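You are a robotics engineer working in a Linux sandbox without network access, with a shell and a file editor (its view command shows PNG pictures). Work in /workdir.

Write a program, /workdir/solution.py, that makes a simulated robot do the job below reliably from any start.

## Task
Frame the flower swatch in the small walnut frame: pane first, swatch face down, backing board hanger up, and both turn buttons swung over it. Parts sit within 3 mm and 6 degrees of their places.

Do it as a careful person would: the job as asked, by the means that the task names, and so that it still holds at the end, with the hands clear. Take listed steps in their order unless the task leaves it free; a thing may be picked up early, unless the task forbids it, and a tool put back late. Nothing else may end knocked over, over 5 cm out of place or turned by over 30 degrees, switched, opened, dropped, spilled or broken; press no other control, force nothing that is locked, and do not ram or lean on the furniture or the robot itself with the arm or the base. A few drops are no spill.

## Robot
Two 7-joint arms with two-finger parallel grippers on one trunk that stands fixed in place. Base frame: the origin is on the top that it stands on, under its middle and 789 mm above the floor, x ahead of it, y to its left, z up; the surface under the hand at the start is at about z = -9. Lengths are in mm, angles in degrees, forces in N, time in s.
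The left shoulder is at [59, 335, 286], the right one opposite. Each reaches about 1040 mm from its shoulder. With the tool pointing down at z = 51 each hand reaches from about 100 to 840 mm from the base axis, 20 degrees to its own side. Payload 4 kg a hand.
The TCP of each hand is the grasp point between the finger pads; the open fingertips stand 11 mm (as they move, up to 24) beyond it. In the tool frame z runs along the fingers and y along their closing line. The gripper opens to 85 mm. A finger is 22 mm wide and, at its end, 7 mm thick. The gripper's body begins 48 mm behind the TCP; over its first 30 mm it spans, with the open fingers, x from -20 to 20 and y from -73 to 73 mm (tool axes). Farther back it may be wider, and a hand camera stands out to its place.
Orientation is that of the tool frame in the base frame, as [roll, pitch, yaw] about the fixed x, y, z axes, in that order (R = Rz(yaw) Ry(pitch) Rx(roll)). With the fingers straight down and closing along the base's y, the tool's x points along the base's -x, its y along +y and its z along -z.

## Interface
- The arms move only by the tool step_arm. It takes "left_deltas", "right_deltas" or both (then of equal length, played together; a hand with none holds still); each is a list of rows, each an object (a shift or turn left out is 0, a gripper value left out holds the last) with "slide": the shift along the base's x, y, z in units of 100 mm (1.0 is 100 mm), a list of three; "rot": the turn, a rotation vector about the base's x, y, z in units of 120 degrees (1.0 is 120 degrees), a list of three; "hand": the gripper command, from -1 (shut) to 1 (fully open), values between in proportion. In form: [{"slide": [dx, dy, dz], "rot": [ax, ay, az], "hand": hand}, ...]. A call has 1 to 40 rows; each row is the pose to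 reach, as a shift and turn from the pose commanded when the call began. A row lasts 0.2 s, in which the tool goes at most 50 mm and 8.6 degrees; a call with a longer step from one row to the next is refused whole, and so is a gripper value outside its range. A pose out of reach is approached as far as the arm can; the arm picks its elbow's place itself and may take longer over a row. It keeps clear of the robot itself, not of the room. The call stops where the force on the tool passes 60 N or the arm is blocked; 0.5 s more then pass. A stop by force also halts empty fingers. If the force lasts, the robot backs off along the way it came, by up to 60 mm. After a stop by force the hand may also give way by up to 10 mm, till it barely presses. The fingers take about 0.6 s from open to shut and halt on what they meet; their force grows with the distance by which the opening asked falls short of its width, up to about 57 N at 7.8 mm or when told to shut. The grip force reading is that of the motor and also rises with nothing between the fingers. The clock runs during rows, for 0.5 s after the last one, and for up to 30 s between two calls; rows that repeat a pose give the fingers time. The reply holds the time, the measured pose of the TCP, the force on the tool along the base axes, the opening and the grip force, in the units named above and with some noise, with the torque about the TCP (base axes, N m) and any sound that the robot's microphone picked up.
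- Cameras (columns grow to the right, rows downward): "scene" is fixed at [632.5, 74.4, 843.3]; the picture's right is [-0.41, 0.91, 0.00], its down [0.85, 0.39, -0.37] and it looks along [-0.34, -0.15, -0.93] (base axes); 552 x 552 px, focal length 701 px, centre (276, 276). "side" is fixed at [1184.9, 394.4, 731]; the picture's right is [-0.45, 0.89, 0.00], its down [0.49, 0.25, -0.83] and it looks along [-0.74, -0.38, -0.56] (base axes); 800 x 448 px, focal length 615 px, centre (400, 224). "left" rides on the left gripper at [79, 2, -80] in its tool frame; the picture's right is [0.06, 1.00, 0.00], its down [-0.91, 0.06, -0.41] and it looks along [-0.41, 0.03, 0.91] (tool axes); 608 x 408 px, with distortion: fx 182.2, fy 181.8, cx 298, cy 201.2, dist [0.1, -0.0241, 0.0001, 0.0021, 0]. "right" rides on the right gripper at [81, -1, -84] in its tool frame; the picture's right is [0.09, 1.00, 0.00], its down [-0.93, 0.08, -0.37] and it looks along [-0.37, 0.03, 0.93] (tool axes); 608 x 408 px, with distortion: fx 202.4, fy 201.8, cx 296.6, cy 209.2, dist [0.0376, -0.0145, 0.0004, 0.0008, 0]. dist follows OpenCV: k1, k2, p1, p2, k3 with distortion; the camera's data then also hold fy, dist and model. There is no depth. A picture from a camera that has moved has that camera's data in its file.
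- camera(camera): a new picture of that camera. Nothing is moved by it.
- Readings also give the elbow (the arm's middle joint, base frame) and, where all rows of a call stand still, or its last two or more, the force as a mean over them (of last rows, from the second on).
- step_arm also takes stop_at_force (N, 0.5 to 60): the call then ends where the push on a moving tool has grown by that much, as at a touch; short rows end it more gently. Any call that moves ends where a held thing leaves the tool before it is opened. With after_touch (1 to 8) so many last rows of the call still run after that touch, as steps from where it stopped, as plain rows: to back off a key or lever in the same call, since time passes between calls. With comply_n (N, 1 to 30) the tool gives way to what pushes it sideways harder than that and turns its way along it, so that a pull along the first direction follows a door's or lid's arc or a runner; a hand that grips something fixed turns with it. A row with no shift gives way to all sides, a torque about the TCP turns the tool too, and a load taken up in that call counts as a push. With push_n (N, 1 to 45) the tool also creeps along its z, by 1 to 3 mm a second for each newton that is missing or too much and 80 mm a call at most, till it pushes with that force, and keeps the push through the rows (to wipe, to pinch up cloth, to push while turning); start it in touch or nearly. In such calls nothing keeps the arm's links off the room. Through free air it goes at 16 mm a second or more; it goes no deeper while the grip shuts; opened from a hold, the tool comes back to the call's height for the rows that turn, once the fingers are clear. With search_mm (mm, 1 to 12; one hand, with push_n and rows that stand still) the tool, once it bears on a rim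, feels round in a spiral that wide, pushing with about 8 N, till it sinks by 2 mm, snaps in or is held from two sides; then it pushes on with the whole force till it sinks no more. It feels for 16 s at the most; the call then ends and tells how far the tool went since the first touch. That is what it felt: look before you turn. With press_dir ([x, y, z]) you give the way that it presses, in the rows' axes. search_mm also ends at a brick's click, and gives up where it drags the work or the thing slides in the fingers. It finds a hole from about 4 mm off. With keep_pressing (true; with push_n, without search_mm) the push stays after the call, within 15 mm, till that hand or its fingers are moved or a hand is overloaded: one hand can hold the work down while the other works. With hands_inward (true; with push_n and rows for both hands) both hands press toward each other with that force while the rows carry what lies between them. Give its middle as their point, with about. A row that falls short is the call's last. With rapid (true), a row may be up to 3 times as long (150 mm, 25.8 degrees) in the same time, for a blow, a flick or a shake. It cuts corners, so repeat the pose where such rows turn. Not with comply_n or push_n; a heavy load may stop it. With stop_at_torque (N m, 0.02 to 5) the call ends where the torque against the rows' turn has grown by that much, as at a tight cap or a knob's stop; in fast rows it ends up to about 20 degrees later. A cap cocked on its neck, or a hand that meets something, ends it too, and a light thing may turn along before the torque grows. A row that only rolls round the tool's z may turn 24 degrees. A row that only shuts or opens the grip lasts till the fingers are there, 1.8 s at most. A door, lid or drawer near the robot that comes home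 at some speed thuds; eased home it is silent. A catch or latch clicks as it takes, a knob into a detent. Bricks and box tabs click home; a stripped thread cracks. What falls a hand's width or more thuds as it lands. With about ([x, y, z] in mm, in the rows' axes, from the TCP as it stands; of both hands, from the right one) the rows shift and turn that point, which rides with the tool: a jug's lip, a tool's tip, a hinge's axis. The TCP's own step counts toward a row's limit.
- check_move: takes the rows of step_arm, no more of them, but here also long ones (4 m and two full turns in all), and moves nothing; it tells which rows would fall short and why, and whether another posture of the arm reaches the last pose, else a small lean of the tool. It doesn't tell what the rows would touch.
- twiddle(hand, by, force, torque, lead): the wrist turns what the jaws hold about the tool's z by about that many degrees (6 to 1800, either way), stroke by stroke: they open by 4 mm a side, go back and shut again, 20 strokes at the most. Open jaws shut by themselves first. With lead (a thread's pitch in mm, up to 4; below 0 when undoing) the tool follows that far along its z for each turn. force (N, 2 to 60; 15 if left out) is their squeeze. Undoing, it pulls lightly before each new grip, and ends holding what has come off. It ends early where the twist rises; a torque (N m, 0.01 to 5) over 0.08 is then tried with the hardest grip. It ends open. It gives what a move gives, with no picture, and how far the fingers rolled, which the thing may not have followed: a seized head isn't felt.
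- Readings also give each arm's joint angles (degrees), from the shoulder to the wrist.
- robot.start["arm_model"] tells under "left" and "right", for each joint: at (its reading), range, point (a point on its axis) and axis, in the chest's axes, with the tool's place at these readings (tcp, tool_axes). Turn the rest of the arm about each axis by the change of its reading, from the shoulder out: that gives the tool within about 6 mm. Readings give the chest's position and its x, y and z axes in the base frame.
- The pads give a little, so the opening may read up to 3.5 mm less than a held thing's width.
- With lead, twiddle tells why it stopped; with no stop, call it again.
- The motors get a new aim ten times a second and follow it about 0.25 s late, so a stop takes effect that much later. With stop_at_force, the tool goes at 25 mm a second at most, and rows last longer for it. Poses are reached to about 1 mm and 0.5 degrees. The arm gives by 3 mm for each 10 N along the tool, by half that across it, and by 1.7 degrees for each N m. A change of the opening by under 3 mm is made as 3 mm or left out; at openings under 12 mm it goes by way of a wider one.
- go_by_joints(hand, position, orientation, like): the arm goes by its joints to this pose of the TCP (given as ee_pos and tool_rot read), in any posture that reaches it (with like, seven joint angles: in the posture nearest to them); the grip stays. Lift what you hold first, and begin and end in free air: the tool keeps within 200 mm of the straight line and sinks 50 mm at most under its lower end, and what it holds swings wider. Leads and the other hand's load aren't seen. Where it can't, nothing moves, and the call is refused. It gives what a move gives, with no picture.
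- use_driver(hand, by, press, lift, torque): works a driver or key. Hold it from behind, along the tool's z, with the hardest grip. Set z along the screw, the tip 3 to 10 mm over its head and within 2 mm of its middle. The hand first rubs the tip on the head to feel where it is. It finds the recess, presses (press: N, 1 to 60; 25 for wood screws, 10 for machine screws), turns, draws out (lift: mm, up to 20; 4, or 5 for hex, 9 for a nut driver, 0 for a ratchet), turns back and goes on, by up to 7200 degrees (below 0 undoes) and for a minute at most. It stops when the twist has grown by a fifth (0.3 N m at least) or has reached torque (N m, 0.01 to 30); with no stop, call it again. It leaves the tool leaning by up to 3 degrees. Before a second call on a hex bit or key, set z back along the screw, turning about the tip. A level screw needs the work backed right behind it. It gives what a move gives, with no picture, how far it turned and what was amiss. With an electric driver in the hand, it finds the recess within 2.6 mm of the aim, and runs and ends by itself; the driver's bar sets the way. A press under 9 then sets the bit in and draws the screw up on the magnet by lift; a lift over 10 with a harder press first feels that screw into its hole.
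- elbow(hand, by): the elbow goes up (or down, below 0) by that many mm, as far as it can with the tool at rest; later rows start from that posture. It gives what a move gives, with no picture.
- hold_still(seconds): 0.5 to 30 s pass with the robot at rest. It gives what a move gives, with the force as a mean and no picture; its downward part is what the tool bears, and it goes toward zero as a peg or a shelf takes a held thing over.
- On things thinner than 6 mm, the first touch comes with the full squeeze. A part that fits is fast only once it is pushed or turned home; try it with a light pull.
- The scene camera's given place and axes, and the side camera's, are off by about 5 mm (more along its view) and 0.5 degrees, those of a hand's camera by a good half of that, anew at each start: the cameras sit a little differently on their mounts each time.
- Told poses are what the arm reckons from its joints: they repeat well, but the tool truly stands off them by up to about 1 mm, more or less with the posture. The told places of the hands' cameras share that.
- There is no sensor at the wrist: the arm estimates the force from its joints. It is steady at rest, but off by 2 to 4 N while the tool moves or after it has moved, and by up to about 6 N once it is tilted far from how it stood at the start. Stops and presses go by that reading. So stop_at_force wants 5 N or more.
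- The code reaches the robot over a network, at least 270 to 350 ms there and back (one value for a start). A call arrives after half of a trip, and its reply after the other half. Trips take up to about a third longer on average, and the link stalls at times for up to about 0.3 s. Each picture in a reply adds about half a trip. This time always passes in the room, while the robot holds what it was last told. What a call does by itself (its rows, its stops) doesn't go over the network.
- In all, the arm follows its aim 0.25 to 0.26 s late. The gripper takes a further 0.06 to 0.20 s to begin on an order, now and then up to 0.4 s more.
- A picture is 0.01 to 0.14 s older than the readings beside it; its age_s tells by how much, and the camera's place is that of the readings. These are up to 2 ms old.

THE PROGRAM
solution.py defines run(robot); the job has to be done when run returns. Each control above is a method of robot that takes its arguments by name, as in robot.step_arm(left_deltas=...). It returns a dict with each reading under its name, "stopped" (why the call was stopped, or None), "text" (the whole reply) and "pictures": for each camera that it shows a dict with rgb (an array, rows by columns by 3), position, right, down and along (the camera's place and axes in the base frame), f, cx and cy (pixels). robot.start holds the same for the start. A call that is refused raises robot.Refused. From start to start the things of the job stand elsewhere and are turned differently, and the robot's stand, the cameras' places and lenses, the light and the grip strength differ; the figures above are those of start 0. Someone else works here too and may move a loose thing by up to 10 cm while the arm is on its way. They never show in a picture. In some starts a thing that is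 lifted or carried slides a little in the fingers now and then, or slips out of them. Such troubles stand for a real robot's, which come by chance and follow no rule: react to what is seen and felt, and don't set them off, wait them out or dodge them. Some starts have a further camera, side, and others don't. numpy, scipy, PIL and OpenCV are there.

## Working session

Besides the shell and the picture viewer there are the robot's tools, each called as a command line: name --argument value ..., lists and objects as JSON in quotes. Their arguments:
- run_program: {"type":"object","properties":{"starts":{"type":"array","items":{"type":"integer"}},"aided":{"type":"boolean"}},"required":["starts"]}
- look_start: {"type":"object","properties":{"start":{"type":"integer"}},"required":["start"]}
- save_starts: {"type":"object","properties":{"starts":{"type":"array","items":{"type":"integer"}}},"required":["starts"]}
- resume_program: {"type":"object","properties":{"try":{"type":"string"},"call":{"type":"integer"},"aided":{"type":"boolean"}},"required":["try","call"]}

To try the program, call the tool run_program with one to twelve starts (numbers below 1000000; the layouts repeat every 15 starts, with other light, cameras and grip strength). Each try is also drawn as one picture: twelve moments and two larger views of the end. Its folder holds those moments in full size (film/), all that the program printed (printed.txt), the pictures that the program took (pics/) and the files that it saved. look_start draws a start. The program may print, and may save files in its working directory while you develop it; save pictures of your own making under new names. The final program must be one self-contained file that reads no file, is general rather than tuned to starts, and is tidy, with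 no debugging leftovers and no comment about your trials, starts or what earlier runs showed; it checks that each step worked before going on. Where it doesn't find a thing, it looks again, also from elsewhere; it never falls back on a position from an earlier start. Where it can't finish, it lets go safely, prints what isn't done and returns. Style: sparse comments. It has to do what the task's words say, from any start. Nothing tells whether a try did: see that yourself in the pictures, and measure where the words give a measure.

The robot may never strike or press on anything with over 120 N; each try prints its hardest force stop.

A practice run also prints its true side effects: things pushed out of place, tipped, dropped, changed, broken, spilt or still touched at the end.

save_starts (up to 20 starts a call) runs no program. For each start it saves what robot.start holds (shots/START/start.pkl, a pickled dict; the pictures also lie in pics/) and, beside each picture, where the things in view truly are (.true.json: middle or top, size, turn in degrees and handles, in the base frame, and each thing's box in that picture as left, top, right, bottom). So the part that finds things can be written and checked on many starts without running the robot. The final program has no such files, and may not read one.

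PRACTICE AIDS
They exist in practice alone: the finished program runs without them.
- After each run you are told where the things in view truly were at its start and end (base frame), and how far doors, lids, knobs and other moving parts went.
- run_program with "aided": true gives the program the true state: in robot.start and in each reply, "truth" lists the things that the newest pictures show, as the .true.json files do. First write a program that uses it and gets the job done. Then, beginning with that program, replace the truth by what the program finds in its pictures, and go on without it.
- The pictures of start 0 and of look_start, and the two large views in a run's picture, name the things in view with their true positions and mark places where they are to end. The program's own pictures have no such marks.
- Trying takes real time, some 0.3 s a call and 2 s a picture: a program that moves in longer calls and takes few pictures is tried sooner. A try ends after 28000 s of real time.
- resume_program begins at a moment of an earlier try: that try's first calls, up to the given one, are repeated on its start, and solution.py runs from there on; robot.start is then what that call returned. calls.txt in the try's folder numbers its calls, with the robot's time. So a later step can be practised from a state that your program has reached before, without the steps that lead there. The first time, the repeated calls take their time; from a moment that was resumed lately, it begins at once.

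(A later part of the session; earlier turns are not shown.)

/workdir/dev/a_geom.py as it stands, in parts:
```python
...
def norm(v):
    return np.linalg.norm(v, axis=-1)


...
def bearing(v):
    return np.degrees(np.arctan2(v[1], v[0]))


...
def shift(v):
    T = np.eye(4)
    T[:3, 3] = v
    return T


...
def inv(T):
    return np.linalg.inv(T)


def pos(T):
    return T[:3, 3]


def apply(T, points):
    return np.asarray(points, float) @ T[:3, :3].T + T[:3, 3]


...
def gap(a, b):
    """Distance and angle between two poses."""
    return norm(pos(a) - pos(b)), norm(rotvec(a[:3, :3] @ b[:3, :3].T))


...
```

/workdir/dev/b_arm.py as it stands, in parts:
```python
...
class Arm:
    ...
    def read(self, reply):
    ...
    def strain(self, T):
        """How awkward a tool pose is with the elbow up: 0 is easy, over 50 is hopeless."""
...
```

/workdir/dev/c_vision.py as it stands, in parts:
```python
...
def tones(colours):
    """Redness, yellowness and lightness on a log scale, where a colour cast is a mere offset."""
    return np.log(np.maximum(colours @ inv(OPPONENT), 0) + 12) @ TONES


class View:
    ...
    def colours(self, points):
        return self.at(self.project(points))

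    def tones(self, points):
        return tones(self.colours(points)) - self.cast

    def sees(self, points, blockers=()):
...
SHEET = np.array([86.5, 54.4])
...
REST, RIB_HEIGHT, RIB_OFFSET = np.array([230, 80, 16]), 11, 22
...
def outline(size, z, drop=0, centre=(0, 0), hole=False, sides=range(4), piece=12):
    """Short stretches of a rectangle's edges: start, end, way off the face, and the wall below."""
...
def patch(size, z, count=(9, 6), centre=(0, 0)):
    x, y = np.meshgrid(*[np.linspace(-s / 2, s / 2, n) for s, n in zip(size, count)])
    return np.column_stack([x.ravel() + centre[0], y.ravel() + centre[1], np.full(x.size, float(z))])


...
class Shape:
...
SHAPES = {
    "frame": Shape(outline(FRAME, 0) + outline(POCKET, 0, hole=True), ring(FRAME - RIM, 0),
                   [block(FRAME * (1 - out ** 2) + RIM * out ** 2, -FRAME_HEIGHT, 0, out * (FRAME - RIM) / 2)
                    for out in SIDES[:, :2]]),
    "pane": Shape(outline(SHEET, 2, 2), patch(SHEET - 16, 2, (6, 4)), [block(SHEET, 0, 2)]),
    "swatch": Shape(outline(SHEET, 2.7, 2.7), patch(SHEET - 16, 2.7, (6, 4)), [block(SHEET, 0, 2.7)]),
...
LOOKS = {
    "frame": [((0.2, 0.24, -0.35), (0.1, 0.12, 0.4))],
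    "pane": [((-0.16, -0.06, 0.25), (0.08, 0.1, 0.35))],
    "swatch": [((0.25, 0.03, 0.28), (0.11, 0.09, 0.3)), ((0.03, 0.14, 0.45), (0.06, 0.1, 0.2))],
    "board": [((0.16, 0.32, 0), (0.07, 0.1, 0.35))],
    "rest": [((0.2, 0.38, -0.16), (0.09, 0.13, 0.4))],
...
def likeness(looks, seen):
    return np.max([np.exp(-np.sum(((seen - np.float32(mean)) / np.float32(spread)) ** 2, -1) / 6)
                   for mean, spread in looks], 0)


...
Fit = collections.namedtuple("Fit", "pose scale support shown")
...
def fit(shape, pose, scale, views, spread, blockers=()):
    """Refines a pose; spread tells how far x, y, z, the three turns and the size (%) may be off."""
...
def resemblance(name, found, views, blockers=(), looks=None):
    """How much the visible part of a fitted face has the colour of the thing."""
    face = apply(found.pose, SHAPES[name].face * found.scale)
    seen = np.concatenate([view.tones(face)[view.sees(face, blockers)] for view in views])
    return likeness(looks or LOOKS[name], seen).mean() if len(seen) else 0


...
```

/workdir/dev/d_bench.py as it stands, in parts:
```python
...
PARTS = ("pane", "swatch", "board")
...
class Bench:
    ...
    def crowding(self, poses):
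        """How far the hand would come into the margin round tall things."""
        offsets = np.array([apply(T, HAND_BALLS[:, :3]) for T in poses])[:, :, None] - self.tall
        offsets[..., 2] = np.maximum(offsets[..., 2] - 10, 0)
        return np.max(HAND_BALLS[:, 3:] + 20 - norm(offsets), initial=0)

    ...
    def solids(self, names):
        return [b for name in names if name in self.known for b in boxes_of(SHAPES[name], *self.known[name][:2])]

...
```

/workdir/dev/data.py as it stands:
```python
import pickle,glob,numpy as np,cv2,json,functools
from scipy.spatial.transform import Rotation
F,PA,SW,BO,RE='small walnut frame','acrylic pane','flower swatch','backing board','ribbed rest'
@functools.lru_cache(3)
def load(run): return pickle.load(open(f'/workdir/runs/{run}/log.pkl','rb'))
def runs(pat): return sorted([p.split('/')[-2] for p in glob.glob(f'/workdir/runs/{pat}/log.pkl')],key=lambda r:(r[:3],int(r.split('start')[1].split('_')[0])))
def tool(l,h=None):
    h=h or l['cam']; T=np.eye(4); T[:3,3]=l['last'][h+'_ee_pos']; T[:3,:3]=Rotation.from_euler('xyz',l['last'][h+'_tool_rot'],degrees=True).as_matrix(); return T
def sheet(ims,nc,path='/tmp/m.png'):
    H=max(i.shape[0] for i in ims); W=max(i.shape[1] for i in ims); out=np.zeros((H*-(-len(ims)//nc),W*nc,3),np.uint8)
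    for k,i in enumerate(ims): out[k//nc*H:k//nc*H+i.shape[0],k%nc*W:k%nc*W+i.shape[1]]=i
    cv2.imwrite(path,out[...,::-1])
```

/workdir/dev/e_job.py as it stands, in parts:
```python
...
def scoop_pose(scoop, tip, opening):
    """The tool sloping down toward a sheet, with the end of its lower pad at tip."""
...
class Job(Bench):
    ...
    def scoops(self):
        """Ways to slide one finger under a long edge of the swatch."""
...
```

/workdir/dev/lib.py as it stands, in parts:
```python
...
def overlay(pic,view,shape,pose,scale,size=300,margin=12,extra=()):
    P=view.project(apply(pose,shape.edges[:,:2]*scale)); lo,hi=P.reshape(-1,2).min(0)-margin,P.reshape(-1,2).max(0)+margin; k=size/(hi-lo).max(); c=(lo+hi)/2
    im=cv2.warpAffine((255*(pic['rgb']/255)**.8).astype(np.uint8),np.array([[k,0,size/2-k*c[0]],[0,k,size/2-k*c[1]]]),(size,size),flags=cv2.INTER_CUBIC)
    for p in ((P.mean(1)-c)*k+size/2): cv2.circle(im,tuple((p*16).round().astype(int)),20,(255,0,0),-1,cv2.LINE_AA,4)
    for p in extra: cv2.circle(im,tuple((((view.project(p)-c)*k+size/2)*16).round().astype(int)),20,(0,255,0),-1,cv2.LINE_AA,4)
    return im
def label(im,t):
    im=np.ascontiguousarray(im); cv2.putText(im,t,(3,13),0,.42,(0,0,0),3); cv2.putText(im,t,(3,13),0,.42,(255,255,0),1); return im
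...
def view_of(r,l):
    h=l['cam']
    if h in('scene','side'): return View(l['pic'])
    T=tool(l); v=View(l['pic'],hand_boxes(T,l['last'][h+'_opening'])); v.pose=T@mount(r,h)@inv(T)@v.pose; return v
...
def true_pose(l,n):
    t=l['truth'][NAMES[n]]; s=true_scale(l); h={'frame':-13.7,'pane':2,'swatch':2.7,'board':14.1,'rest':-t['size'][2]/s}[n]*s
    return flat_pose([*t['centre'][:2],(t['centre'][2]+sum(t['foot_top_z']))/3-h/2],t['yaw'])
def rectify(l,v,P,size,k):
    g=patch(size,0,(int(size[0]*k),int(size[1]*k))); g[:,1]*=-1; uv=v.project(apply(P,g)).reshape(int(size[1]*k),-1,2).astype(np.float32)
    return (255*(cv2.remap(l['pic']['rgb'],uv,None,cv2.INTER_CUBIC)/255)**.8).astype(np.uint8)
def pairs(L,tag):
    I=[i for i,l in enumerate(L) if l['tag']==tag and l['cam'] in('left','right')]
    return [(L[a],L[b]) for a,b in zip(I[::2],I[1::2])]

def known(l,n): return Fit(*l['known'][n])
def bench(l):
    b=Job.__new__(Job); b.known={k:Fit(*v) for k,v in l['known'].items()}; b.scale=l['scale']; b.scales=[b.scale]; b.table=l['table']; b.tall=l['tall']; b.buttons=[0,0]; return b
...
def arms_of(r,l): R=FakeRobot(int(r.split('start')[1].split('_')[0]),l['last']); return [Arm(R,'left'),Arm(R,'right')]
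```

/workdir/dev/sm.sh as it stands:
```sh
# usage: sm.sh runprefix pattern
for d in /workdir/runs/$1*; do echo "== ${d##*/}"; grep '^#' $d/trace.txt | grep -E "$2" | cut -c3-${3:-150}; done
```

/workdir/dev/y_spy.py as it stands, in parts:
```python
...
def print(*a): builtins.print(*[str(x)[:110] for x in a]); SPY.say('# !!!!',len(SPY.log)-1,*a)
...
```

run_program --starts '[4,6,8,9,10,11,13,14]' --aided true

```text
start 4: the program ran to its end; ended at 423 s after 221 calls; force stops 0; side effects: none; picture: runs/012_start4/film.png
truly, at the start (base frame, mm): small walnut frame middle [357.0, -182.0, 3.0], turned 18.0 degrees; acrylic pane middle [378.0, -309.0, 15.0], turned 103.0 degrees; flower swatch middle [213.0, -302.0, 15.0], turned 88.0 degrees; backing board middle [378.0, -226.0, 18.0], turned 85.0 degrees; right turn button middle [401.0, -157.0, 14.0], turned to 0.0 degrees (shut 90.0, open 0.0); ribbed rest middle [297.0, -305.0, 5.0], turned -2.0 degrees; small canvas middle [262.0, 22.0, 5.0], turned 14.0 degrees; left turn button middle [312.0, -206.0, 14.0], turned to 0.0 degrees (shut 90.0, open 0.0); teal dotted cotton middle [263.0, 23.0, -3.0], its own corners [[162.0, -143.0, -3.0], [425.0, -80.0, -3.0], [363.0, 185.0, -3.0], [100.0, 121.0, -3.0]], 100% lying open
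truly, at the end (base frame, mm): small walnut frame middle [360.0, -183.0, 3.0], turned 21.0 degrees; acrylic pane middle [360.0, -183.0, 1.0], turned -159.0 degrees; flower swatch middle [360.0, -183.0, 4.0], turned 22.0 degrees; backing board middle [360.0, -183.0, 12.0], turned -158.0 degrees; left turn button middle [322.0, -198.0, 14.0], turned to 88.5 degrees (shut 90.0, open 0.0); right turn button middle [397.0, -169.0, 14.0], turned to 88.9 degrees (shut 90.0, open 0.0); ribbed rest middle [296.0, -307.0, 5.0], turned -3.0 degrees; small canvas middle [262.0, 22.0, 5.0], turned 14.0 degrees; teal dotted cotton middle [263.0, 23.0, -3.0], its own corners [[162.0, -143.0, -3.0], [425.0, -80.0, -3.0], [363.0, 185.0, -3.0], [100.0, 121.0, -3.0]], 100% lying open
truly, parts that move: right turn button turns from 90 (shut) to 0 (open) degrees: 0 at the start, 0 to 88.9 on the way, 88.9 at the end; left turn button turns from 90 (shut) to 0 (open) degrees: 0 at the start, 0 to 88.5 on the way, 88.5 at the end
Trying again: stopped in row 22 (right hand): the held thing left the tool; the commanded pose is now the meas
The swatch is framed.

start 6: the program ran to its end; ended at 310 s after 154 calls; force stops 0; side effects: none; picture: runs/012_start6/film.png
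truly, at the start (base frame, mm): small walnut frame middle [373.0, -105.0, 5.0], turned 29.0 degrees; acrylic pane middle [457.0, -243.0, 17.0], turned 102.0 degrees; flower swatch middle [272.0, -273.0, 17.0], turned 100.0 degrees; backing board middle [200.0, -326.0, 6.0], turned 106.0 degrees; right turn button middle [416.0, -67.0, 18.0], turned to 0.0 degrees (shut 90.0, open 0.0); left turn button middle [329.0, -142.0, 18.0], turned to 0.0 degrees (shut 90.0, open 0.0); ribbed rest middle [362.0, -257.0, 7.0], turned 10.0 degrees; small canvas middle [245.0, 78.0, 7.0], turned 19.0 degrees; teal dotted cotton middle [246.0, 79.0, -1.0], its own corners [[159.0, -95.0, -1.0], [415.0, -10.0, -1.0], [331.0, 248.0, -1.0], [75.0, 163.0, -1.0]], 100% lying open
truly, at the end (base frame, mm): small walnut frame middle [375.0, -106.0, 5.0], turned 30.0 degrees; acrylic pane middle [375.0, -106.0, 4.0], turned 31.0 degrees; flower swatch middle [375.0, -106.0, 6.0], turned 31.0 degrees; backing board middle [374.0, -106.0, 15.0], turned 30.0 degrees; left turn button middle [336.0, -129.0, 18.0], turned to 89.1 degrees (shut 90.0, open 0.0); right turn button middle [414.0, -83.0, 18.0], turned to 89.9 degrees (shut 90.0, open 0.0); ribbed rest middle [362.0, -257.0, 7.0], turned 10.0 degrees; small canvas middle [245.0, 78.0, 7.0], turned 19.0 degrees; teal dotted cotton middle [246.0, 79.0, -1.0], its own corners [[159.0, -95.0, -1.0], [415.0, -10.0, -1.0], [331.0, 248.0, -1.0], [75.0, 163.0, -1.0]], 100% lying open
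truly, parts that move: right turn button turns from 90 (shut) to 0 (open) degrees: 0 at the start, 0 to 90 on the way, 89.9 at the end; left turn button turns from 90 (shut) to 0 (open) degrees: 0 at the start, 0 to 89.1 on the way, 89.1 at the end
The swatch is framed.

start 8: the program ran to its end; ended at 385 s after 212 calls; force stops 0; side effects: none; picture: runs/012_start8/film.png
truly, at the start (base frame, mm): small walnut frame middle [365.0, 24.0, 6.0], turned 36.0 degrees; acrylic pane middle [561.0, -3.0, 18.0], turned -58.0 degrees; flower swatch middle [416.0, -90.0, 18.0], turned 122.0 degrees; backing board middle [295.0, 14.0, 19.0], turned -92.0 degrees; right turn button middle [402.0, 63.0, 17.0], turned to 0.0 degrees (shut 90.0, open 0.0); pen pot middle [279.0, -212.0, 48.0], turned 171.0 degrees; ribbed rest middle [486.0, -46.0, 8.0], turned 32.0 degrees; left turn button middle [329.0, -15.0, 17.0], turned to 0.0 degrees (shut 90.0, open 0.0); small canvas middle [246.0, 189.0, 8.0], turned 42.0 degrees; teal dotted cotton middle [246.0, 190.0, 0.0], its own corners [[236.0, -4.0, 0.0], [437.0, 177.0, 0.0], [256.0, 380.0, 0.0], [56.0, 199.0, 0.0]], 100% lying open
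truly, at the end (base frame, mm): small walnut frame middle [365.0, 25.0, 6.0], turned 37.0 degrees; acrylic pane middle [364.0, 25.0, 4.0], turned 37.0 degrees; flower swatch middle [364.0, 25.0, 7.0], turned -142.0 degrees; backing board middle [365.0, 24.0, 15.0], turned -142.0 degrees; left turn button middle [331.0, -1.0, 17.0], turned to 88.6 degrees (shut 90.0, open 0.0); right turn button middle [398.0, 50.0, 17.0], turned to 90.0 degrees (shut 90.0, open 0.0); ribbed rest middle [486.0, -46.0, 8.0], turned 32.0 degrees; pen pot middle [279.0, -212.0, 48.0], turned 171.0 degrees; small canvas middle [246.0, 189.0, 8.0], turned 42.0 degrees; teal dotted cotton middle [246.0, 190.0, 0.0], its own corners [[236.0, -4.0, 0.0], [437.0, 177.0, 0.0], [256.0, 380.0, 0.0], [56.0, 199.0, 0.0]], 100% lying open
truly, parts that move: right turn button turns from 90 (shut) to 0 (open) degrees: 0 at the start, 0 to 90 on the way, 90 at the end; left turn button turns from 90 (shut) to 0 (open) degrees: 0 at the start, 0 to 88.7 on the way, 88.6 at the end
Trying again: stopped in row 8 (right hand): the held thing left the tool; the commanded pose is now the measu
The swatch is framed.

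start 9: the program ran to its end; ended at 352 s after 162 calls; force stops 0; side effects: none; picture: runs/012_start9/film.png
truly, at the start (base frame, mm): small walnut frame middle [250.0, -216.0, 1.0], turned 10.0 degrees; acrylic pane middle [459.0, -295.0, 12.0], turned -67.0 degrees; flower swatch middle [284.0, -325.0, 12.0], turned 100.0 degrees; backing board middle [199.0, -377.0, 1.0], turned -96.0 degrees; glue bottle middle [439.0, -120.0, 82.0], turned 114.0 degrees; right turn button middle [302.0, -196.0, 13.0], turned to 0.0 degrees (shut 90.0, open 0.0); small canvas middle [277.0, 17.0, 3.0], turned 14.0 degrees; ribbed rest middle [373.0, -309.0, 2.0], turned 10.0 degrees; teal dotted cotton middle [277.0, 17.0, -6.0], its own corners [[177.0, -149.0, -6.0], [440.0, -84.0, -6.0], [376.0, 180.0, -6.0], [114.0, 114.0, -5.0]], 100% lying open; left turn button middle [198.0, -235.0, 13.0], turned to 0.0 degrees (shut 90.0, open 0.0)
truly, at the end (base frame, mm): small walnut frame middle [250.0, -218.0, 1.0], turned 11.0 degrees; acrylic pane middle [249.0, -218.0, -1.0], turned 12.0 degrees; flower swatch middle [250.0, -218.0, 2.0], turned -169.0 degrees; backing board middle [249.0, -218.0, 11.0], turned -169.0 degrees; left turn button middle [206.0, -227.0, 13.0], turned to 90.2 degrees (shut 90.0, open 0.0); right turn button middle [293.0, -209.0, 13.0], turned to 88.2 degrees (shut 90.0, open 0.0); ribbed rest middle [371.0, -309.0, 2.0], turned 10.0 degrees; glue bottle middle [439.0, -120.0, 82.0], turned 114.0 degrees; small canvas middle [277.0, 17.0, 3.0], turned 14.0 degrees; teal dotted cotton middle [277.0, 17.0, -6.0], its own corners [[177.0, -149.0, -6.0], [440.0, -84.0, -6.0], [376.0, 180.0, -6.0], [114.0, 114.0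, -5.0]], 100% lying open
truly, parts that move: right turn button turns from 90 (shut) to 0 (open) degrees: 0 at the start, 0 to 88.2 on the way, 88.2 at the end; left turn button turns from 90 (shut) to 0 (open) degrees: 0 at the start, 0 to 90.2 on the way, 90.2 at the end
The swatch is framed.

start 10: the program ran to its end; ended at 345 s after 183 calls; force stops 0; side effects: none; picture: runs/012_start10/film.png
truly, at the start (base frame, mm): small walnut frame middle [341.0, -26.0, 5.0], turned 33.0 degrees; acrylic pane middle [466.0, -104.0, 15.0], turned 118.0 degrees; flower swatch middle [308.0, -184.0, 15.0], turned 117.0 degrees; backing board middle [431.0, -151.0, 22.0], turned 47.0 degrees; right turn button middle [382.0, 13.0, 17.0], turned to 0.0 degrees (shut 90.0, open 0.0); ribbed rest middle [386.0, -144.0, 6.0], turned 27.0 degrees; left turn button middle [301.0, -65.0, 17.0], turned to 0.0 degrees (shut 90.0, open 0.0)
truly, at the end (base frame, mm): small walnut frame middle [342.0, -25.0, 5.0], turned 34.0 degrees; acrylic pane middle [343.0, -25.0, 4.0], turned -146.0 degrees; flower swatch middle [342.0, -24.0, 6.0], turned -146.0 degrees; backing board middle [343.0, -26.0, 15.0], turned 34.0 degrees; left turn button middle [305.0, -50.0, 17.0], turned to 88.1 degrees (shut 90.0, open 0.0); right turn button middle [379.0, -1.0, 17.0], turned to 89.9 degrees (shut 90.0, open 0.0); ribbed rest middle [383.0, -146.0, 6.0], turned 27.0 degrees; small canvas middle [189.0, 157.0, 6.0], turned 35.0 degrees; teal dotted cotton middle [189.0, 157.0, -1.0], its own corners [[154.0, -34.0, -1.0], [377.0, 120.0, -1.0], [225.0, 344.0, -1.0], [2.0, 191.0, -1.0]], 100% lying open
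truly, parts that move: right turn button turns from 90 (shut) to 0 (open) degrees: 0 at the start, 0 to 89.9 on the way, 89.9 at the end; left turn button turns from 90 (shut) to 0 (open) degrees: 0 at the start, 0 to 88.1 on the way, 88.1 at the end
The swatch is framed.

start 11: the program ran to its end; ended at 613 s after 324 calls; force stops 0; side effects: none; picture: runs/012_start11/film.png
truly, at the start (base frame, mm): small walnut frame middle [389.0, 51.0, 5.0], turned 53.0 degrees; acrylic pane middle [503.0, -55.0, 17.0], turned -57.0 degrees; flower swatch middle [361.0, -154.0, 17.0], turned 126.0 degrees; backing board middle [407.0, 19.0, 18.0], turned -104.0 degrees; ribbed rest middle [430.0, -103.0, 7.0], turned 36.0 degrees; right turn button middle [411.0, 97.0, 16.0], turned to 0.0 degrees (shut 90.0, open 0.0); left turn button middle [367.0, 5.0, 16.0], turned to 0.0 degrees (shut 90.0, open 0.0); pen pot middle [229.0, -254.0, 48.0], turned -73.0 degrees; small canvas middle [229.0, 187.0, 8.0], turned 40.0 degrees; teal dotted cotton middle [229.0, 187.0, -1.0], its own corners [[211.0, -6.0, -1.0], [420.0, 166.0, -1.0], [249.0, 377.0, -1.0], [40.0, 205.0, 0.0]], 100% lying open
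truly, at the end (base frame, mm): small walnut frame middle [390.0, 52.0, 5.0], turned 53.0 degrees; acrylic pane middle [391.0, 52.0, 4.0], turned 53.0 degrees; flower swatch middle [390.0, 52.0, 6.0], turned 52.0 degrees; backing board middle [390.0, 52.0, 14.0], turned -128.0 degrees; left turn button middle [366.0, 20.0, 16.0], turned to 89.1 degrees (shut 90.0, open 0.0); right turn button middle [415.0, 84.0, 16.0], turned to 91.8 degrees (shut 90.0, open 0.0); ribbed rest middle [428.0, -107.0, 7.0], turned 35.0 degrees; small canvas middle [229.0, 187.0, 8.0], turned 40.0 degrees; teal dotted cotton middle [229.0, 187.0, -1.0], its own corners [[211.0, -6.0, -1.0], [420.0, 166.0, -1.0], [249.0, 377.0, -1.0], [40.0, 205.0, 0.0]], 100% lying open; pen pot middle [227.0, -259.0, 48.0], turned -75.0 degrees
truly, parts that move: right turn button turns from 90 (shut) to 0 (open) degrees: 0 at the start, 0 to 91.9 on the way, 91.8 at the end; left turn button turns from 90 (shut) to 0 (open) degrees: 0 at the start, 0 to 89.1 on the way, 89.1 at the end
Trying again: the swatch is not between the fingers
Trying again: the swatch is not between the fingers
Trying again: stopped in row 4 (left hand): the held thing left the tool; the commanded pose is now the measur
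Trying again: stopped in row 2 (right hand): the held thing left the tool; the commanded pose is now the measu
The swatch is framed.

start 13: the program ran to its end; ended at 634 s after 272 calls; force stops 0; side effects: none; picture: runs/012_start13/film.png
truly, at the start (base frame, mm): small walnut frame middle [308.0, -204.0, 5.0], turned -22.0 degrees; acrylic pane middle [362.0, -340.0, 15.0], turned -111.0 degrees; flower swatch middle [189.0, -321.0, 15.0], turned 84.0 degrees; backing board middle [312.0, -285.0, 20.0], turned -38.0 degrees; right turn button middle [357.0, -213.0, 15.0], turned to 0.0 degrees (shut 90.0, open 0.0); small canvas middle [283.0, 20.0, 6.0], turned 6.0 degrees; teal dotted cotton middle [284.0, 20.0, -1.0], its own corners [[161.0, -130.0, -1.0], [430.0, -103.0, -1.0], [405.0, 167.0, -1.0], [136.0, 140.0, -1.0]], 100% lying open; left turn button middle [258.0, -194.0, 15.0], turned to 0.0 degrees (shut 90.0, open 0.0); ribbed rest middle [276.0, -331.0, 6.0], turned -6.0 degrees; sponge middle [392.0, 222.0, 15.0]
truly, at the end (base frame, mm): small walnut frame middle [308.0, -205.0, 5.0], turned -22.0 degrees; flower swatch middle [308.0, -204.0, 5.0], turned 158.0 degrees; backing board middle [128.0, -187.0, 5.0], turned -38.0 degrees; right turn button middle [357.0, -214.0, 15.0], turned to 0.0 degrees (shut 90.0, open 0.0); left turn button middle [258.0, -195.0, 15.0], turned to 0.0 degrees (shut 90.0, open 0.0); small canvas middle [283.0, 20.0, 6.0], turned 6.0 degrees; teal dotted cotton middle [284.0, 20.0, -1.0], its own corners [[161.0, -130.0, -1.0], [430.0, -103.0, -1.0], [405.0, 167.0, -1.0], [136.0, 140.0, -1.0]], 100% lying open; ribbed rest middle [271.0, -331.0, 6.0], turned -6.0 degrees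; sponge middle [392.0, 222.0, 15.0]
truly, parts that move: right turn button turns from 90 (shut) to 0 (open) degrees: 0 at the start, 0 to 0 on the way, 0 at the end; left turn button turns from 90 (shut) to 0 (open) degrees: 0 at the start, 0 to 0 on the way, 0 at the end
Trying again: the swatch was not found
Trying again: the swatch lies face up in the frame
Trying again: the swatch lies face up in the frame
Trying again: the swatch was not found
Trying again: the swatch was not found
Trying again: the swatch was not found
Trying again: the swatch lies face up in the frame
Trying again: the swatch was not found
Trying again: the swatch was not found
Trying again: the swatch was not found
Trying again: the swatch lies face up in the frame
Not done: seating the swatch, seating the board, swinging both buttons over the board

start 14: the program ran to its end; ended at 384 s after 201 calls; force stops 0; side effects: none; picture: runs/012_start14/film.png
truly, at the start (base frame, mm): small walnut frame middle [204.0, -288.0, 0.0], turned -18.0 degrees; acrylic pane middle [362.0, -455.0, 9.0], turned 104.0 degrees; flower swatch middle [172.0, -457.0, 10.0], turned 92.0 degrees; backing board middle [234.0, -207.0, 14.0], turned 27.0 degrees; glue bottle middle [406.0, -299.0, 80.0], turned 126.0 degrees; pen pot middle [431.0, -66.0, 42.0], turned 136.0 degrees; ribbed rest middle [266.0, -453.0, 1.0], turned 2.0 degrees; teal dotted cotton middle [294.0, -104.0, -7.0], its own corners [[155.0, -241.0, -7.0], [426.0, -242.0, -7.0], [429.0, 29.0, -7.0], [159.0, 31.0, -7.0]], 100% lying open; small canvas middle [250.0, -67.0, 1.0], turned -1.0 degrees; sponge middle [404.0, 142.0, 9.0]; right turn button middle [255.0, -294.0, 10.0], turned to 0.0 degrees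 (shut 90.0, open 0.0); left turn button middle [154.0, -282.0, 10.0], turned to 0.0 degrees (shut 90.0, open 0.0)
truly, at the end (base frame, mm): small walnut frame middle [205.0, -287.0, 0.0], turned -18.0 degrees; acrylic pane middle [206.0, -287.0, -2.0], turned 161.0 degrees; flower swatch middle [206.0, -288.0, 4.0], turned 162.0 degrees; backing board middle [61.0, -173.0, -1.0], turned 27.0 degrees; left turn button middle [155.0, -280.0, 10.0], turned to 0.0 degrees (shut 90.0, open 0.0); right turn button middle [256.0, -294.0, 10.0], turned to 0.0 degrees (shut 90.0, open 0.0); ribbed rest middle [262.0, -455.0, 1.0], turned 2.0 degrees; glue bottle middle [406.0, -299.0, 80.0], turned 126.0 degrees; teal dotted cotton middle [294.0, -104.0, -7.0], its own corners [[156.0, -240.0, -7.0], [426.0, -242.0, -7.0], [429.0, 29.0, -7.0], [159.0, 31.0, -7.0]], 100% lying open; small canvas middle [250.0, -67.0, 1.0], turned -1.0 degrees; pen pot middle [431.0, -66.0, 42.0], turned 136.0 degrees
truly, parts that move: right turn button turns from 90 (shut) to 0 (open) degrees: 0 at the start, 0 to 0 on the way, 0 at the end; left turn button turns from 90 (shut) to 0 (open) degrees: 0 at the start, 0 to 0 on the way, 0 at the end
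Trying again: neither hand can nudge the swatch
Trying again: neither hand can nudge the swatch
Trying again: neither hand can nudge the swatch
Trying again: neither hand can nudge the swatch
Trying again: neither hand can nudge the swatch
Trying again: neither hand can nudge the swatch
Trying again: neither hand can nudge the swatch
Trying again: neither hand can nudge the swatch
Trying again: neither hand can nudge the swatch
Trying again: a pose was out of reach
Not done: seating the swatch, seating the board, swinging both buttons over the board
```

```bash
cd /workdir/dev && grep -A34 -m1 '# .* approach:swatch' ../runs/012_start13/trace.txt | grep -E '~ sw|^#' | cut -c1-130; sh sm.sh 012_start13 'find:swatch' 120 | sed -n 3,5p; sh sm.sh 012_start11 'swatch|pinched|!!!!|scoop|take' 110 | sed -n 4,30p; cat > q.py <<'E'
exec(open('/workdir/dev/lib.py').read())
r='012_start13'; L=load(r); ims=[]
I=[i for i,l in enumerate(L) if l['tag']=='/find:frame' and l['truth'][SW]['tilt']>100][:4]
for i in I:
    l=L[i]; v=view_of(r,l); P=true_pose(l,'swatch'); ims.append(overlay(l['pic'],v,SHAPES['swatch'],P,l['scale'],300,30)); print(i,np.median(v.tones(apply(P,SHAPES['swatch'].face)),0),v.cast,l['truth'][SW]['tilt'])
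sheet(ims,4)
E
python q.py
```

```text
# 27 approach:swatch right
      ~ swatch [181.0, -320.0, 15.0] 84.0 0 [14.0, 17.0]
      ~ swatch [175.0, -319.0, 26.0] 83.0 26 [13.0, 39.0]
# 27 pinched 2.9 [-0.1  3.3 -4.1]
      ~ swatch [335.0, -337.0, 39.0] 84.0 77 [14.0, 64.0]
      ~ swatch [336.0, -337.0, 39.0] 85.0 78 [14.0, 63.0]
      ~ swatch [337.0, -337.0, 39.0] 85.0 77 [14.0, 63.0]
      ~ swatch [335.0, -337.0, 39.0] 83.0 86 [14.0, 64.0]
# 27 scoop_up 35 1 6.4 0.0 0 right
# 27 pinched 2.9 [ -0.1   1.9 -20. ]
      ~ swatch [308.0, -205.0, 55.0] 178.0 87 [30.0, 80.0]
# 28 frame_in sup0.83 err[0.3 0.4 0.1] yaw-0.5 tilt0.0/0
      ~ swatch [308.0, -205.0, 33.0] 178.0 87 [8.0, 58.0]
      ~ swatch [301.0, -220.0, 31.0] 158.0 73 [6.0, 55.0]
      ~ swatch [302.0, -218.0, 28.0] 158.0 70 [4.0, 52.0]
      ~ swatch [305.0, -211.0, 23.0] 158.0 47 [4.0, 42.0]
      ~ swatch [308.0, -204.0, 5.0] 158.0 0 [4.0, 7.0]
37 find:swatch sup0.74 s0.922 err[-0.8  1.1 -1.3] yaw-0.3 tilt2.2/0 REL [ 0.6 -0.6  1.1] 0.1 2.2
39 find:swatch sup0.74 s0.918 err[-0.7  0.4  0.2] yaw-0.3 tilt2.7/0 REL [ 0.5 -0.7  1. ] 0.0 2.7
62 find:swatch sup0.76 s0.915 err[-1.   0.5  1.2] yaw-0.3 tilt2.9/0 REL [ 0.5 -0.7  1.1] 0.0 2.9
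15 survey ['board', 'pane', 'swatch', 'frame', 'rest']
20 take:pane cost1.7 lean0 floorFalse w50.4 o50.4 sq6.0 [10.   0.  -6.5]
26 find:swatch sup0.99 s0.929 err[0.1 0.  0.4] yaw-0.0 tilt1.0/0
27 approach:swatch left
!!!! 27 Trying again: the swatch is not between the fingers
31 find:swatch sup0.98 s0.927 err[ 0.1 -0.2  1. ] yaw0.5 tilt0.7/0
32 approach:swatch left
!!!! 32 Trying again: the swatch is not between the fingers
36 find:swatch sup0.99 s0.928 err[-0.  -0.8  0.6] yaw-0.3 tilt0.6/0
37 approach:swatch left
37 take:swatch cost1.7 lean0 floorFalse w50.5 o51.1 sq0.3 [10.   0.  -6.5]
38 in_hand:swatch err[-0.2 -0.2  0.2] yaw-0.3 tilt0.8/1
38 set_down:swatch
42 find:swatch sup1.00 s0.930 err[0.3 0.7 0.4] yaw-0.4 tilt0.3/0
43 approach:swatch left
!!!! 43 Trying again: stopped in row 4 (left hand): the held thing left the tool; the commanded pose is now 
47 find:swatch sup0.99 s0.928 err[-0.2  0.2  0.9] yaw0.5 tilt0.7/0
48 approach:swatch left
48 take:swatch cost0.0 lean0 floorFalse w50.4 o50.8 sq0.9 [ 0.   0.  -6.5]
49 in_hand:swatch err[ 0.1 -0.2  0.3] yaw-0.7 tilt4.4/5
49 set_down:swatch
53 find:swatch sup0.99 s0.929 err[ 0.9 -0.4  0.5] yaw-0.1 tilt0.5/0
54 approach:swatch right
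!!!! 54 Trying again: stopped in row 2 (right hand): the held thing left the tool; the commanded pose is now
58 find:swatch sup0.95 s0.928 err[0.5 0.4 1.4] yaw0.4 tilt0.5/0
59 approach:swatch left
59 pinched 2.9 [-9.8  1.5 -7.7]Traceback (most recent call last):
  File "/workdir/dev/q.py", line 6, in <module>
    sheet(ims,4)
    ~~~~~^^^^^^^
  File "/workdir/dev/data.py", line 10, in sheet
    H=max(i.shape[0] for i in ims); W=max(i.shape[1] for i in ims); out=np.zeros((H*-(-len(ims)//nc),W*nc,3),np.uint8)
ValueError: max() iterable argument is empty
```

View /tmp/m.png

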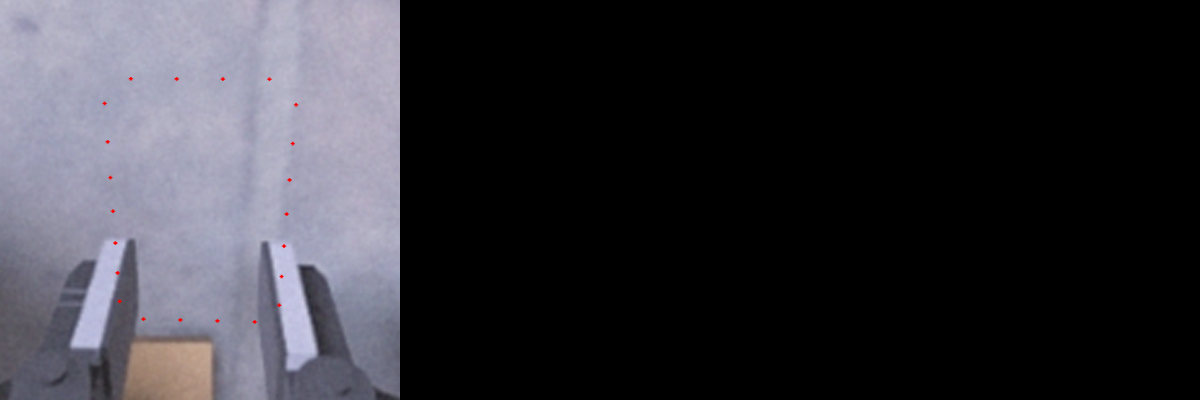

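```bash
cd /workdir/dev && cat > q.py <<'E'
exec(open('/workdir/dev/lib.py').read())
D=[]
for r in runs('01[12]*'):
    L=load(r); c=collections.Counter()
    for i,l in enumerate(L):
        if l['cam'] in('left','right') and l['tag'] in('/find:frame','/find:swatch') and SW in l['truth']:
            t=l['truth'][SW]; P=true_pose(l,'swatch'); v=view_of(r,l); pts=apply(P,SHAPES['swatch'].face*l['scale'])
            if t['tilt'] not in(0,180) or norm((pos(v.pose)-pos(P))[:2])>110 or not v.sees(pts).all() or norm(np.subtract(l['truth'][BO]['centre'],t['centre']))<60: continue
            c[t['tilt']]+=1
            if c[t['tilt']]>(8 if '13' in r[3:] else 4): continue
            tn=v.tones(pts); D.append((t['tilt'],np.median(tn,0),r,i,rectify(l,v,P@shift(Z*2.7),(100,66),1.5),[likeness([k],tn).mean() for k in LOOKS['swatch']]))
up=sorted([d for d in D if d[0]==0],key=lambda d:d[5][0]-d[5][1]); dn=sorted([d for d in D if d[0]],key=lambda d:d[5][1]-d[5][0])
print(len(up),len(dn))
sheet([label(d[4],f'{d[2][9:]}/{d[3]} r{d[1][0]:.2f} y{d[1][1]:.2f}') for d in up[:16]+dn[:8]],8)
print([ (json.load(open(f)) if 0 else [x['tilt'] for x in (lambda t:t if isinstance(t,list) else t['things'])(json.load(open(f))) if x['name']==SW]) for f in glob.glob('/workdir/shots/*/**/*scene*.true.json',recursive=True)])
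E
python q.py
```

```text
65 31
[[0], [0], [0], [0], [0], [0], [0], [0], [0], [0], [0], [0], [0], [0], [0], [0], [0], [0], [0], [0]]
```

View /tmp/m.png

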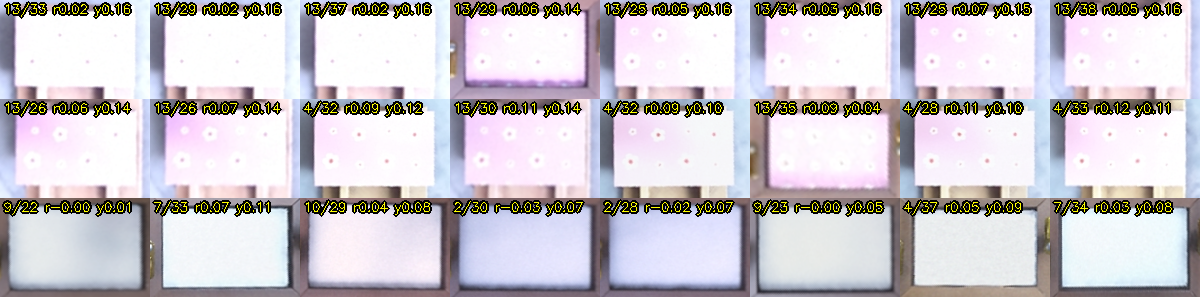

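```bash
cd /workdir/dev && cat > q.py <<'E'
exec(open('/workdir/dev/lib.py').read())
def pattern(found,views):
    grid=apply(found.pose,patch((SHEET-18)*found.scale,2.7,(69,37))).reshape(37,69,3)
    a,b=[(lambda g:(cv2.GaussianBlur(g,(0,0),1.2)-cv2.GaussianBlur(g,(0,0),3))[2:-2,2:-2])(v.colours(grid)[...,0].copy()) for v in views]
    m=np.all([v.sees(grid) for v in views],0)[2:-2,2:-2]; a,b=a*m,b*m
    return np.sum(a*b)/np.sqrt(np.sum(a*a+.01)*np.sum(b*b+.01)),np.sqrt(abs(np.mean(a*b))),max(a.std(),b.std())
D=[]
for r in runs('009*')+runs('01*'):
    L=load(r); c=collections.Counter()
    for i,(l,m) in enumerate(zip(L,L[1:])):
        if l['cam'] in('left','right') and l['tag'] in('/find:frame','/find:swatch') and SW in l['truth'] and m['cam']==l['cam'] and abs(gap(tool(l),tool(m))[0]-90)<2 and gap(tool(l),tool(m))[1]<1:
            t=l['truth'][SW]; P=true_pose(l,'swatch'); V=[view_of(r,l),view_of(r,m)]
            if t['tilt'] not in(0,180) or norm(((pos(V[0].pose)+pos(V[1].pose))/2-pos(P))[:2])>75 or norm(np.subtract(l['truth'][BO]['centre'],t['centre']))<60: continue
            c[t['tilt']]+=1
            if c[t['tilt']]>(12 if '13' in r[3:] else 2): continue
            f=fit(SHAPES['swatch'],P,l['scale'],V,[2,2,2,1,1,2,0],bench(l).solids(['frame']))
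            D.append((t['tilt'],*pattern(f,V),np.subtract(*[resemblance('swatch',f,V,looks=[k]) for k in LOOKS['swatch']])))
D=np.array(D)
for t in(0,180):
    d=D[D[:,0]==t,1:]; print(t,len(d)); print(np.percentile(d,[0,10,50,90,100],axis=0).T)
E
python q.py
```

```text
0 53
[[ 0.7   0.77  0.92  0.97  0.99]
 [ 0.9   1.18  2.61  5.48  7.11]
 [ 1.23  1.64  2.86  5.79  7.31]
 [-0.28 -0.2   0.47  0.79  0.85]]
180 16
[[ 0.04  0.05  0.18  0.45  0.79]
 [ 0.08  0.09  0.16  0.34  0.42]
 [ 0.19  0.24  0.43  0.58  0.67]
 [-0.64 -0.6  -0.52 -0.44 -0.38]]
```

```bash
cd /workdir/dev && for n in 27 43 54 59; do grep -B3 -A7 -m1 "# $n approach:swatch" ../runs/012_start11/trace.txt | grep -E '~|scoop_up' | sed -E 's/\[ *-?[0-9]+ +-?[0-9].*//; s/ +/ /g' | cut -c1-100; echo; done; cat > q.py <<'E'
exec(open('/workdir/dev/lib.py').read())
r='012_start11'; L=load(r)
for i in (27,32,43,54,59):
    l=L[i]; b=bench(l); T=tool(l); S=[s for s in b.scoops() if gap(scoop_pose(s,s.edge,14),T)[1]<4]
    print(i,l['cam'],[(round(bearing(s.ahead)),s.slope,s.side,round(s.depth,1),round(s.offset,1)) for s in S],round(b.crowding([T])),apply(inv(true_pose(l,'rest')),pos(true_pose(l,'swatch'))),pos(true_pose(l,'swatch'))-pos(b.known['swatch'].pose),l['truth'][RE]['size'])
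l=L[27]; b=bench(l); A=arms_of(r,l)
print([(round(bearing(s.ahead)),s.slope,s.side,round(b.crowding([T])),[int(a.strain(T)) for a in A]) for s in b.scoops() for T in [scoop_pose(s,s.edge+s.ahead*12,14)]])
E
python q.py | sed 's/np.float64//g'
```

```text
 ~ pot [227.0, -259.0, 48.0] -75.0 0 [-1.0, 97.0]
 pic 27 left scoop_up/approach:swatch
 scoop_up l 7 t 191.3 [325.9, -166.9, 38.9] F [-0.1, 0.2, 0.3] o 18.0 0.0 
 scoop_up l 11 t 194.3 [334.3, -160.4, 35.6] F [-1.1, 0.5, -0.4] o 18.0 0.0 
 ~ swatch [370.0, -147.0, 17.0] 126.0 0 [16.0, 19.0]
 ~ rest [439.0, -98.0, 7.0] 35.0 0 [-1.0, 16.0]
 scoop_up l 9 t 196.9 [342.3, -155.1, 67.8] F [0.1, -0.8, -0.9] o 0.0 15.8 
 ~ swatch [371.0, -147.0, 17.0] 125.0 0 [16.0, 19.0]
 ~ rest [441.0, -97.0, 7.0] 35.0 0 [-1.0, 16.0]

 ~ swatch [442.0, -85.0, 17.0] 126.0 0 [16.0, 18.0]
 ~ swatch [443.0, -85.0, 17.0] 125.0 0 [16.0, 18.0]
 ~ rest [428.0, -108.0, 7.0] 35.0 0 [-1.0, 16.0]

 ~ swatch [412.0, -103.0, 18.0] 127.0 0 [16.0, 21.0]
 ~ rest [426.0, -109.0, 7.0] 35.0 0 [-1.0, 16.0]

 pic 59 left scoop_up/approach:swatch
 scoop_up l 7 t 448.0 [453.1, -83.9, 34.1] F [1.0, -1.7, 1.8] o 14.8 0.1 
 scoop_up l 14 t 451.7 [441.5, -92.8, 31.2] F [1.3, -1.1, 5.3] o 14.4 0.0 
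 ~ swatch [408.0, -105.0, 17.0] 125.0 0 [16.0, 19.0]
 ~ rest [428.0, -107.0, 7.0] 35.0 0 [-1.0, 16.0]
 scoop_up l 7 t 453.9 [437.6, -95.5, 52.5] F [0.2, -1.9, 0.1] o 2.9 16.1 
 ~ swatch [404.0, -108.0, 30.0] 126.0 30 [16.0, 44.0]

27 left [(36, 53, -1, (5.5), (10.5))] 36 [-85.8   -0.7    0.25] [-0.12  0.   -0.44] [234.0, 85.0, 17.0]
32 left [(-145, 35, 1, (3.1), (10.5))] 0 [-86.02  -0.81   0.25] [-0.07  0.21 -0.99] [234.0, 85.0, 17.0]
43 left [] 0 [26.3   9.66  0.25] [-0.26 -0.69 -0.45] [234.0, 85.0, 17.0]
54 right [] 0 [-8.03 12.94  0.25] [-0.91  0.39 -0.47] [234.0, 85.0, 17.0]
59 left [(-144, 35, 1, (6.6), (-9.0))] 0 [-11.63  13.03   0.25] [-0.45 -0.37 -1.37] [234.0, 85.0, 17.0]
[(36, 35, -1, 58, [0, 100]), (36, 35, 1, 58, [0, 100]), (36, 44, -1, 47, [0, 100]), (36, 44, 1, 47, [0, 100]), (36, 53, -1, 28, [0, 100]), (36, 53, 1, 28, [0, 100])]
```

```bash
cd /workdir/dev && sh sm.sh 012 'refresh_rest|spy' 60 | tr '\n' ' ' | sed -E 's/refresh_rest sup//g; s/ tilt[^ ]*//g; s/ +/ /g; s/==/\n/g' | cut -c1-330; cat > q.py <<'E'
exec(open('/workdir/dev/lib.py').read())
r='012_start11'; L=load(r); ims=[]
for i,j in ((25,27),(26,27),(31,32)):
    l=L[i]; k=known(L[j],'rest'); print(k.scale); ims.append(overlay(l['pic'],view_of(r,l),SHAPES['rest'],k.pose,k.scale,400,10))
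print(known(L[16],'rest').scale,apply(inv(true_pose(L[16],'rest')),pos(known(L[16],'rest').pose)))
sheet(ims,3)
E
python q.py
```

```text
 012_start10 19 0.79 err[5.1 0.5 0.2] yaw0.2 26 0.91 err[ 5.1 -0.6 0.5] yaw-0.1 
 012_start11 19 0.69 err[-15.1 7.8 1. ] yaw0.3 26 0.73 err[-15.2 9.7 0.7] yaw0.1 31 0.69 err[-27.8 10.1 1.2] yaw0.4 36 0.69 err[-14.3 10.3 0.9] yaw-0.4 til 42 0.80 err[-9.4 10.8 0.7] yaw0.2 47 0.69 err[-11.7 10. 1.2] yaw0.3 53 0.73 err[-7.6 10.1 0.7] yaw0.5 58 0.87 err[0.3 0.3 1.6] yaw0.4 
 012_start13 19 0.86 err[ 8.7 -0.3 0.1] yaw-0.4 26 0.94 err[ 8.7 -0.5 0.2] yaw-0.5 
 012_start14 19 0.95 err[-5.2 -1.2 0.2] yaw0.5 26 0.77 err[-5.2 0.2 1.2] yaw0.4 
 012_start4 19 0.91 err[10.4 0.1 -0.1] yaw0.2 26 0.72 err[10.6 0.2 -2.2] yaw0.6 33 0.83 err[10.6 -0.2 0.1] yaw0.3 
 012_start6 12 0.97 err[-6.3 -0.5 0.5] yaw-0.1 19 0.96 err[-6.3 -0.2 1.4] yaw0.0 
 012_start8 24 0.91 err[13.9 -0.2 -0.1] yaw0.3 31 0.92 err[13.7 -0.1 0.3] yaw0.3 
 012_start9 12 0.88 err[-11.6 0.7 0. ] yaw-0.0 til 19 0.99 err[-11.6 -0. -0.6] yaw-0.0 til 
0.7679351186636125
0.7679351186636125
0.7617824352613101
0.9144880577820845 [-1.16 15.72 -2.06]
```

View /tmp/m.png

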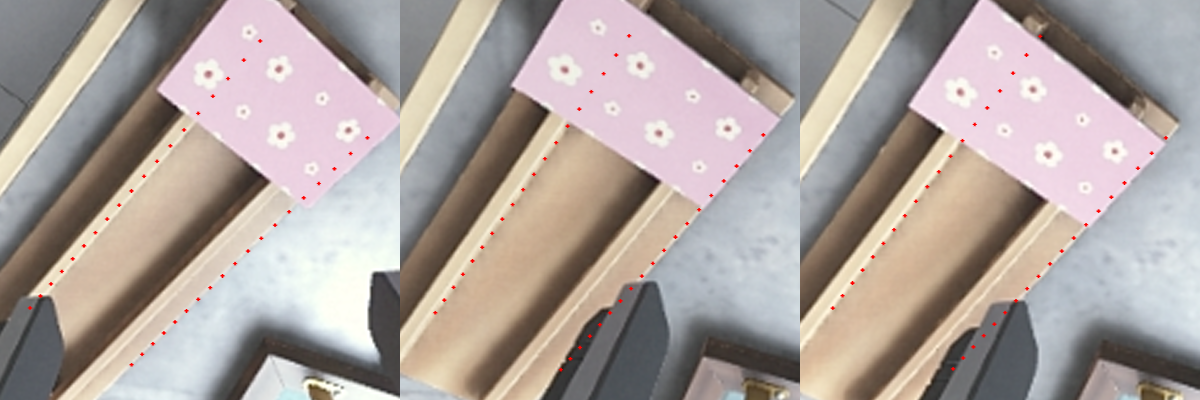

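```bash
cd /workdir/dev && cat > q.py <<'E'
exec(open('/workdir/dev/lib.py').read())
S0=SHAPES['rest']
ribs=[e for y in(-RIB_OFFSET,RIB_OFFSET) for e in outline((REST[0]-10,4),0,0,(0,y),sides=(1,3),piece=36)]
S1=Shape(list(S0.edges)+ribs,S0.face,S0.blocks[:1])
S2=Shape(outline(REST+[8,0,0],-RIB_HEIGHT,2),S0.face,S0.blocks[:1])
E=[]
for r in runs('01[12]*'):
    L=load(r)
    for tag in('pane','swatch'):
        for l,m in pairs(L,'/find:'+tag)[:3 if r=='012_start11' else 1]:
            V=[view_of(r,l),view_of(r,m)]; P=true_pose(l,'rest'); b=bench(l)
            if 'rest' not in b.known: continue
            b.known[tag]=Fit(true_pose(l,tag),l['scale'],1,1); bl=b.solids(PARTS); p=b.known['rest'].pose; p=shift(Z*(pos(P)[2]+.5-pos(p)[2]))@p; row=[]
            for S in(S0,S1,S2):
                fs=[fit(S,p@shift(Y*y),1,V,[3,3,0,0,0,3,2.5],bl) for y in(-18,-9,0,9,18)]
                sc=[f.support*resemblance('rest',f,V,bl)**.3*(abs(f.scale-1)<.11) for f in fs]; e=[apply(inv(P),pos(f.pose))[1] for f in fs]; k=int(np.argmax(sc))
                row+=[abs(e[k]),sc[k],max([s for s,x in zip(sc,e) if abs(x)>4]+[0])/sc[k]]
            E.append(row+[fs[k].scale,l['truth'][RE]['size'][0]])
E=np.array(E); print(len(E)); print(np.percentile(E,[0,50,90,100],axis=0))
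E
python q.py
```

```text
41
[[  0.02   0.21   0.18   0.01   0.16   0.21   0.04   0.14   0.18   0.9  224.  ]
 [  0.37   0.8    0.3    0.42   0.58   0.35   0.38   0.74   0.32   0.99 240.  ]
 [  0.78   0.89   0.6    0.78   0.66   0.64   0.82   0.88   0.63   1.07 256.  ]
 [130.12   0.93   1.   130.77   0.7    1.   129.94   0.91   1.     1.07 258.  ]]
```

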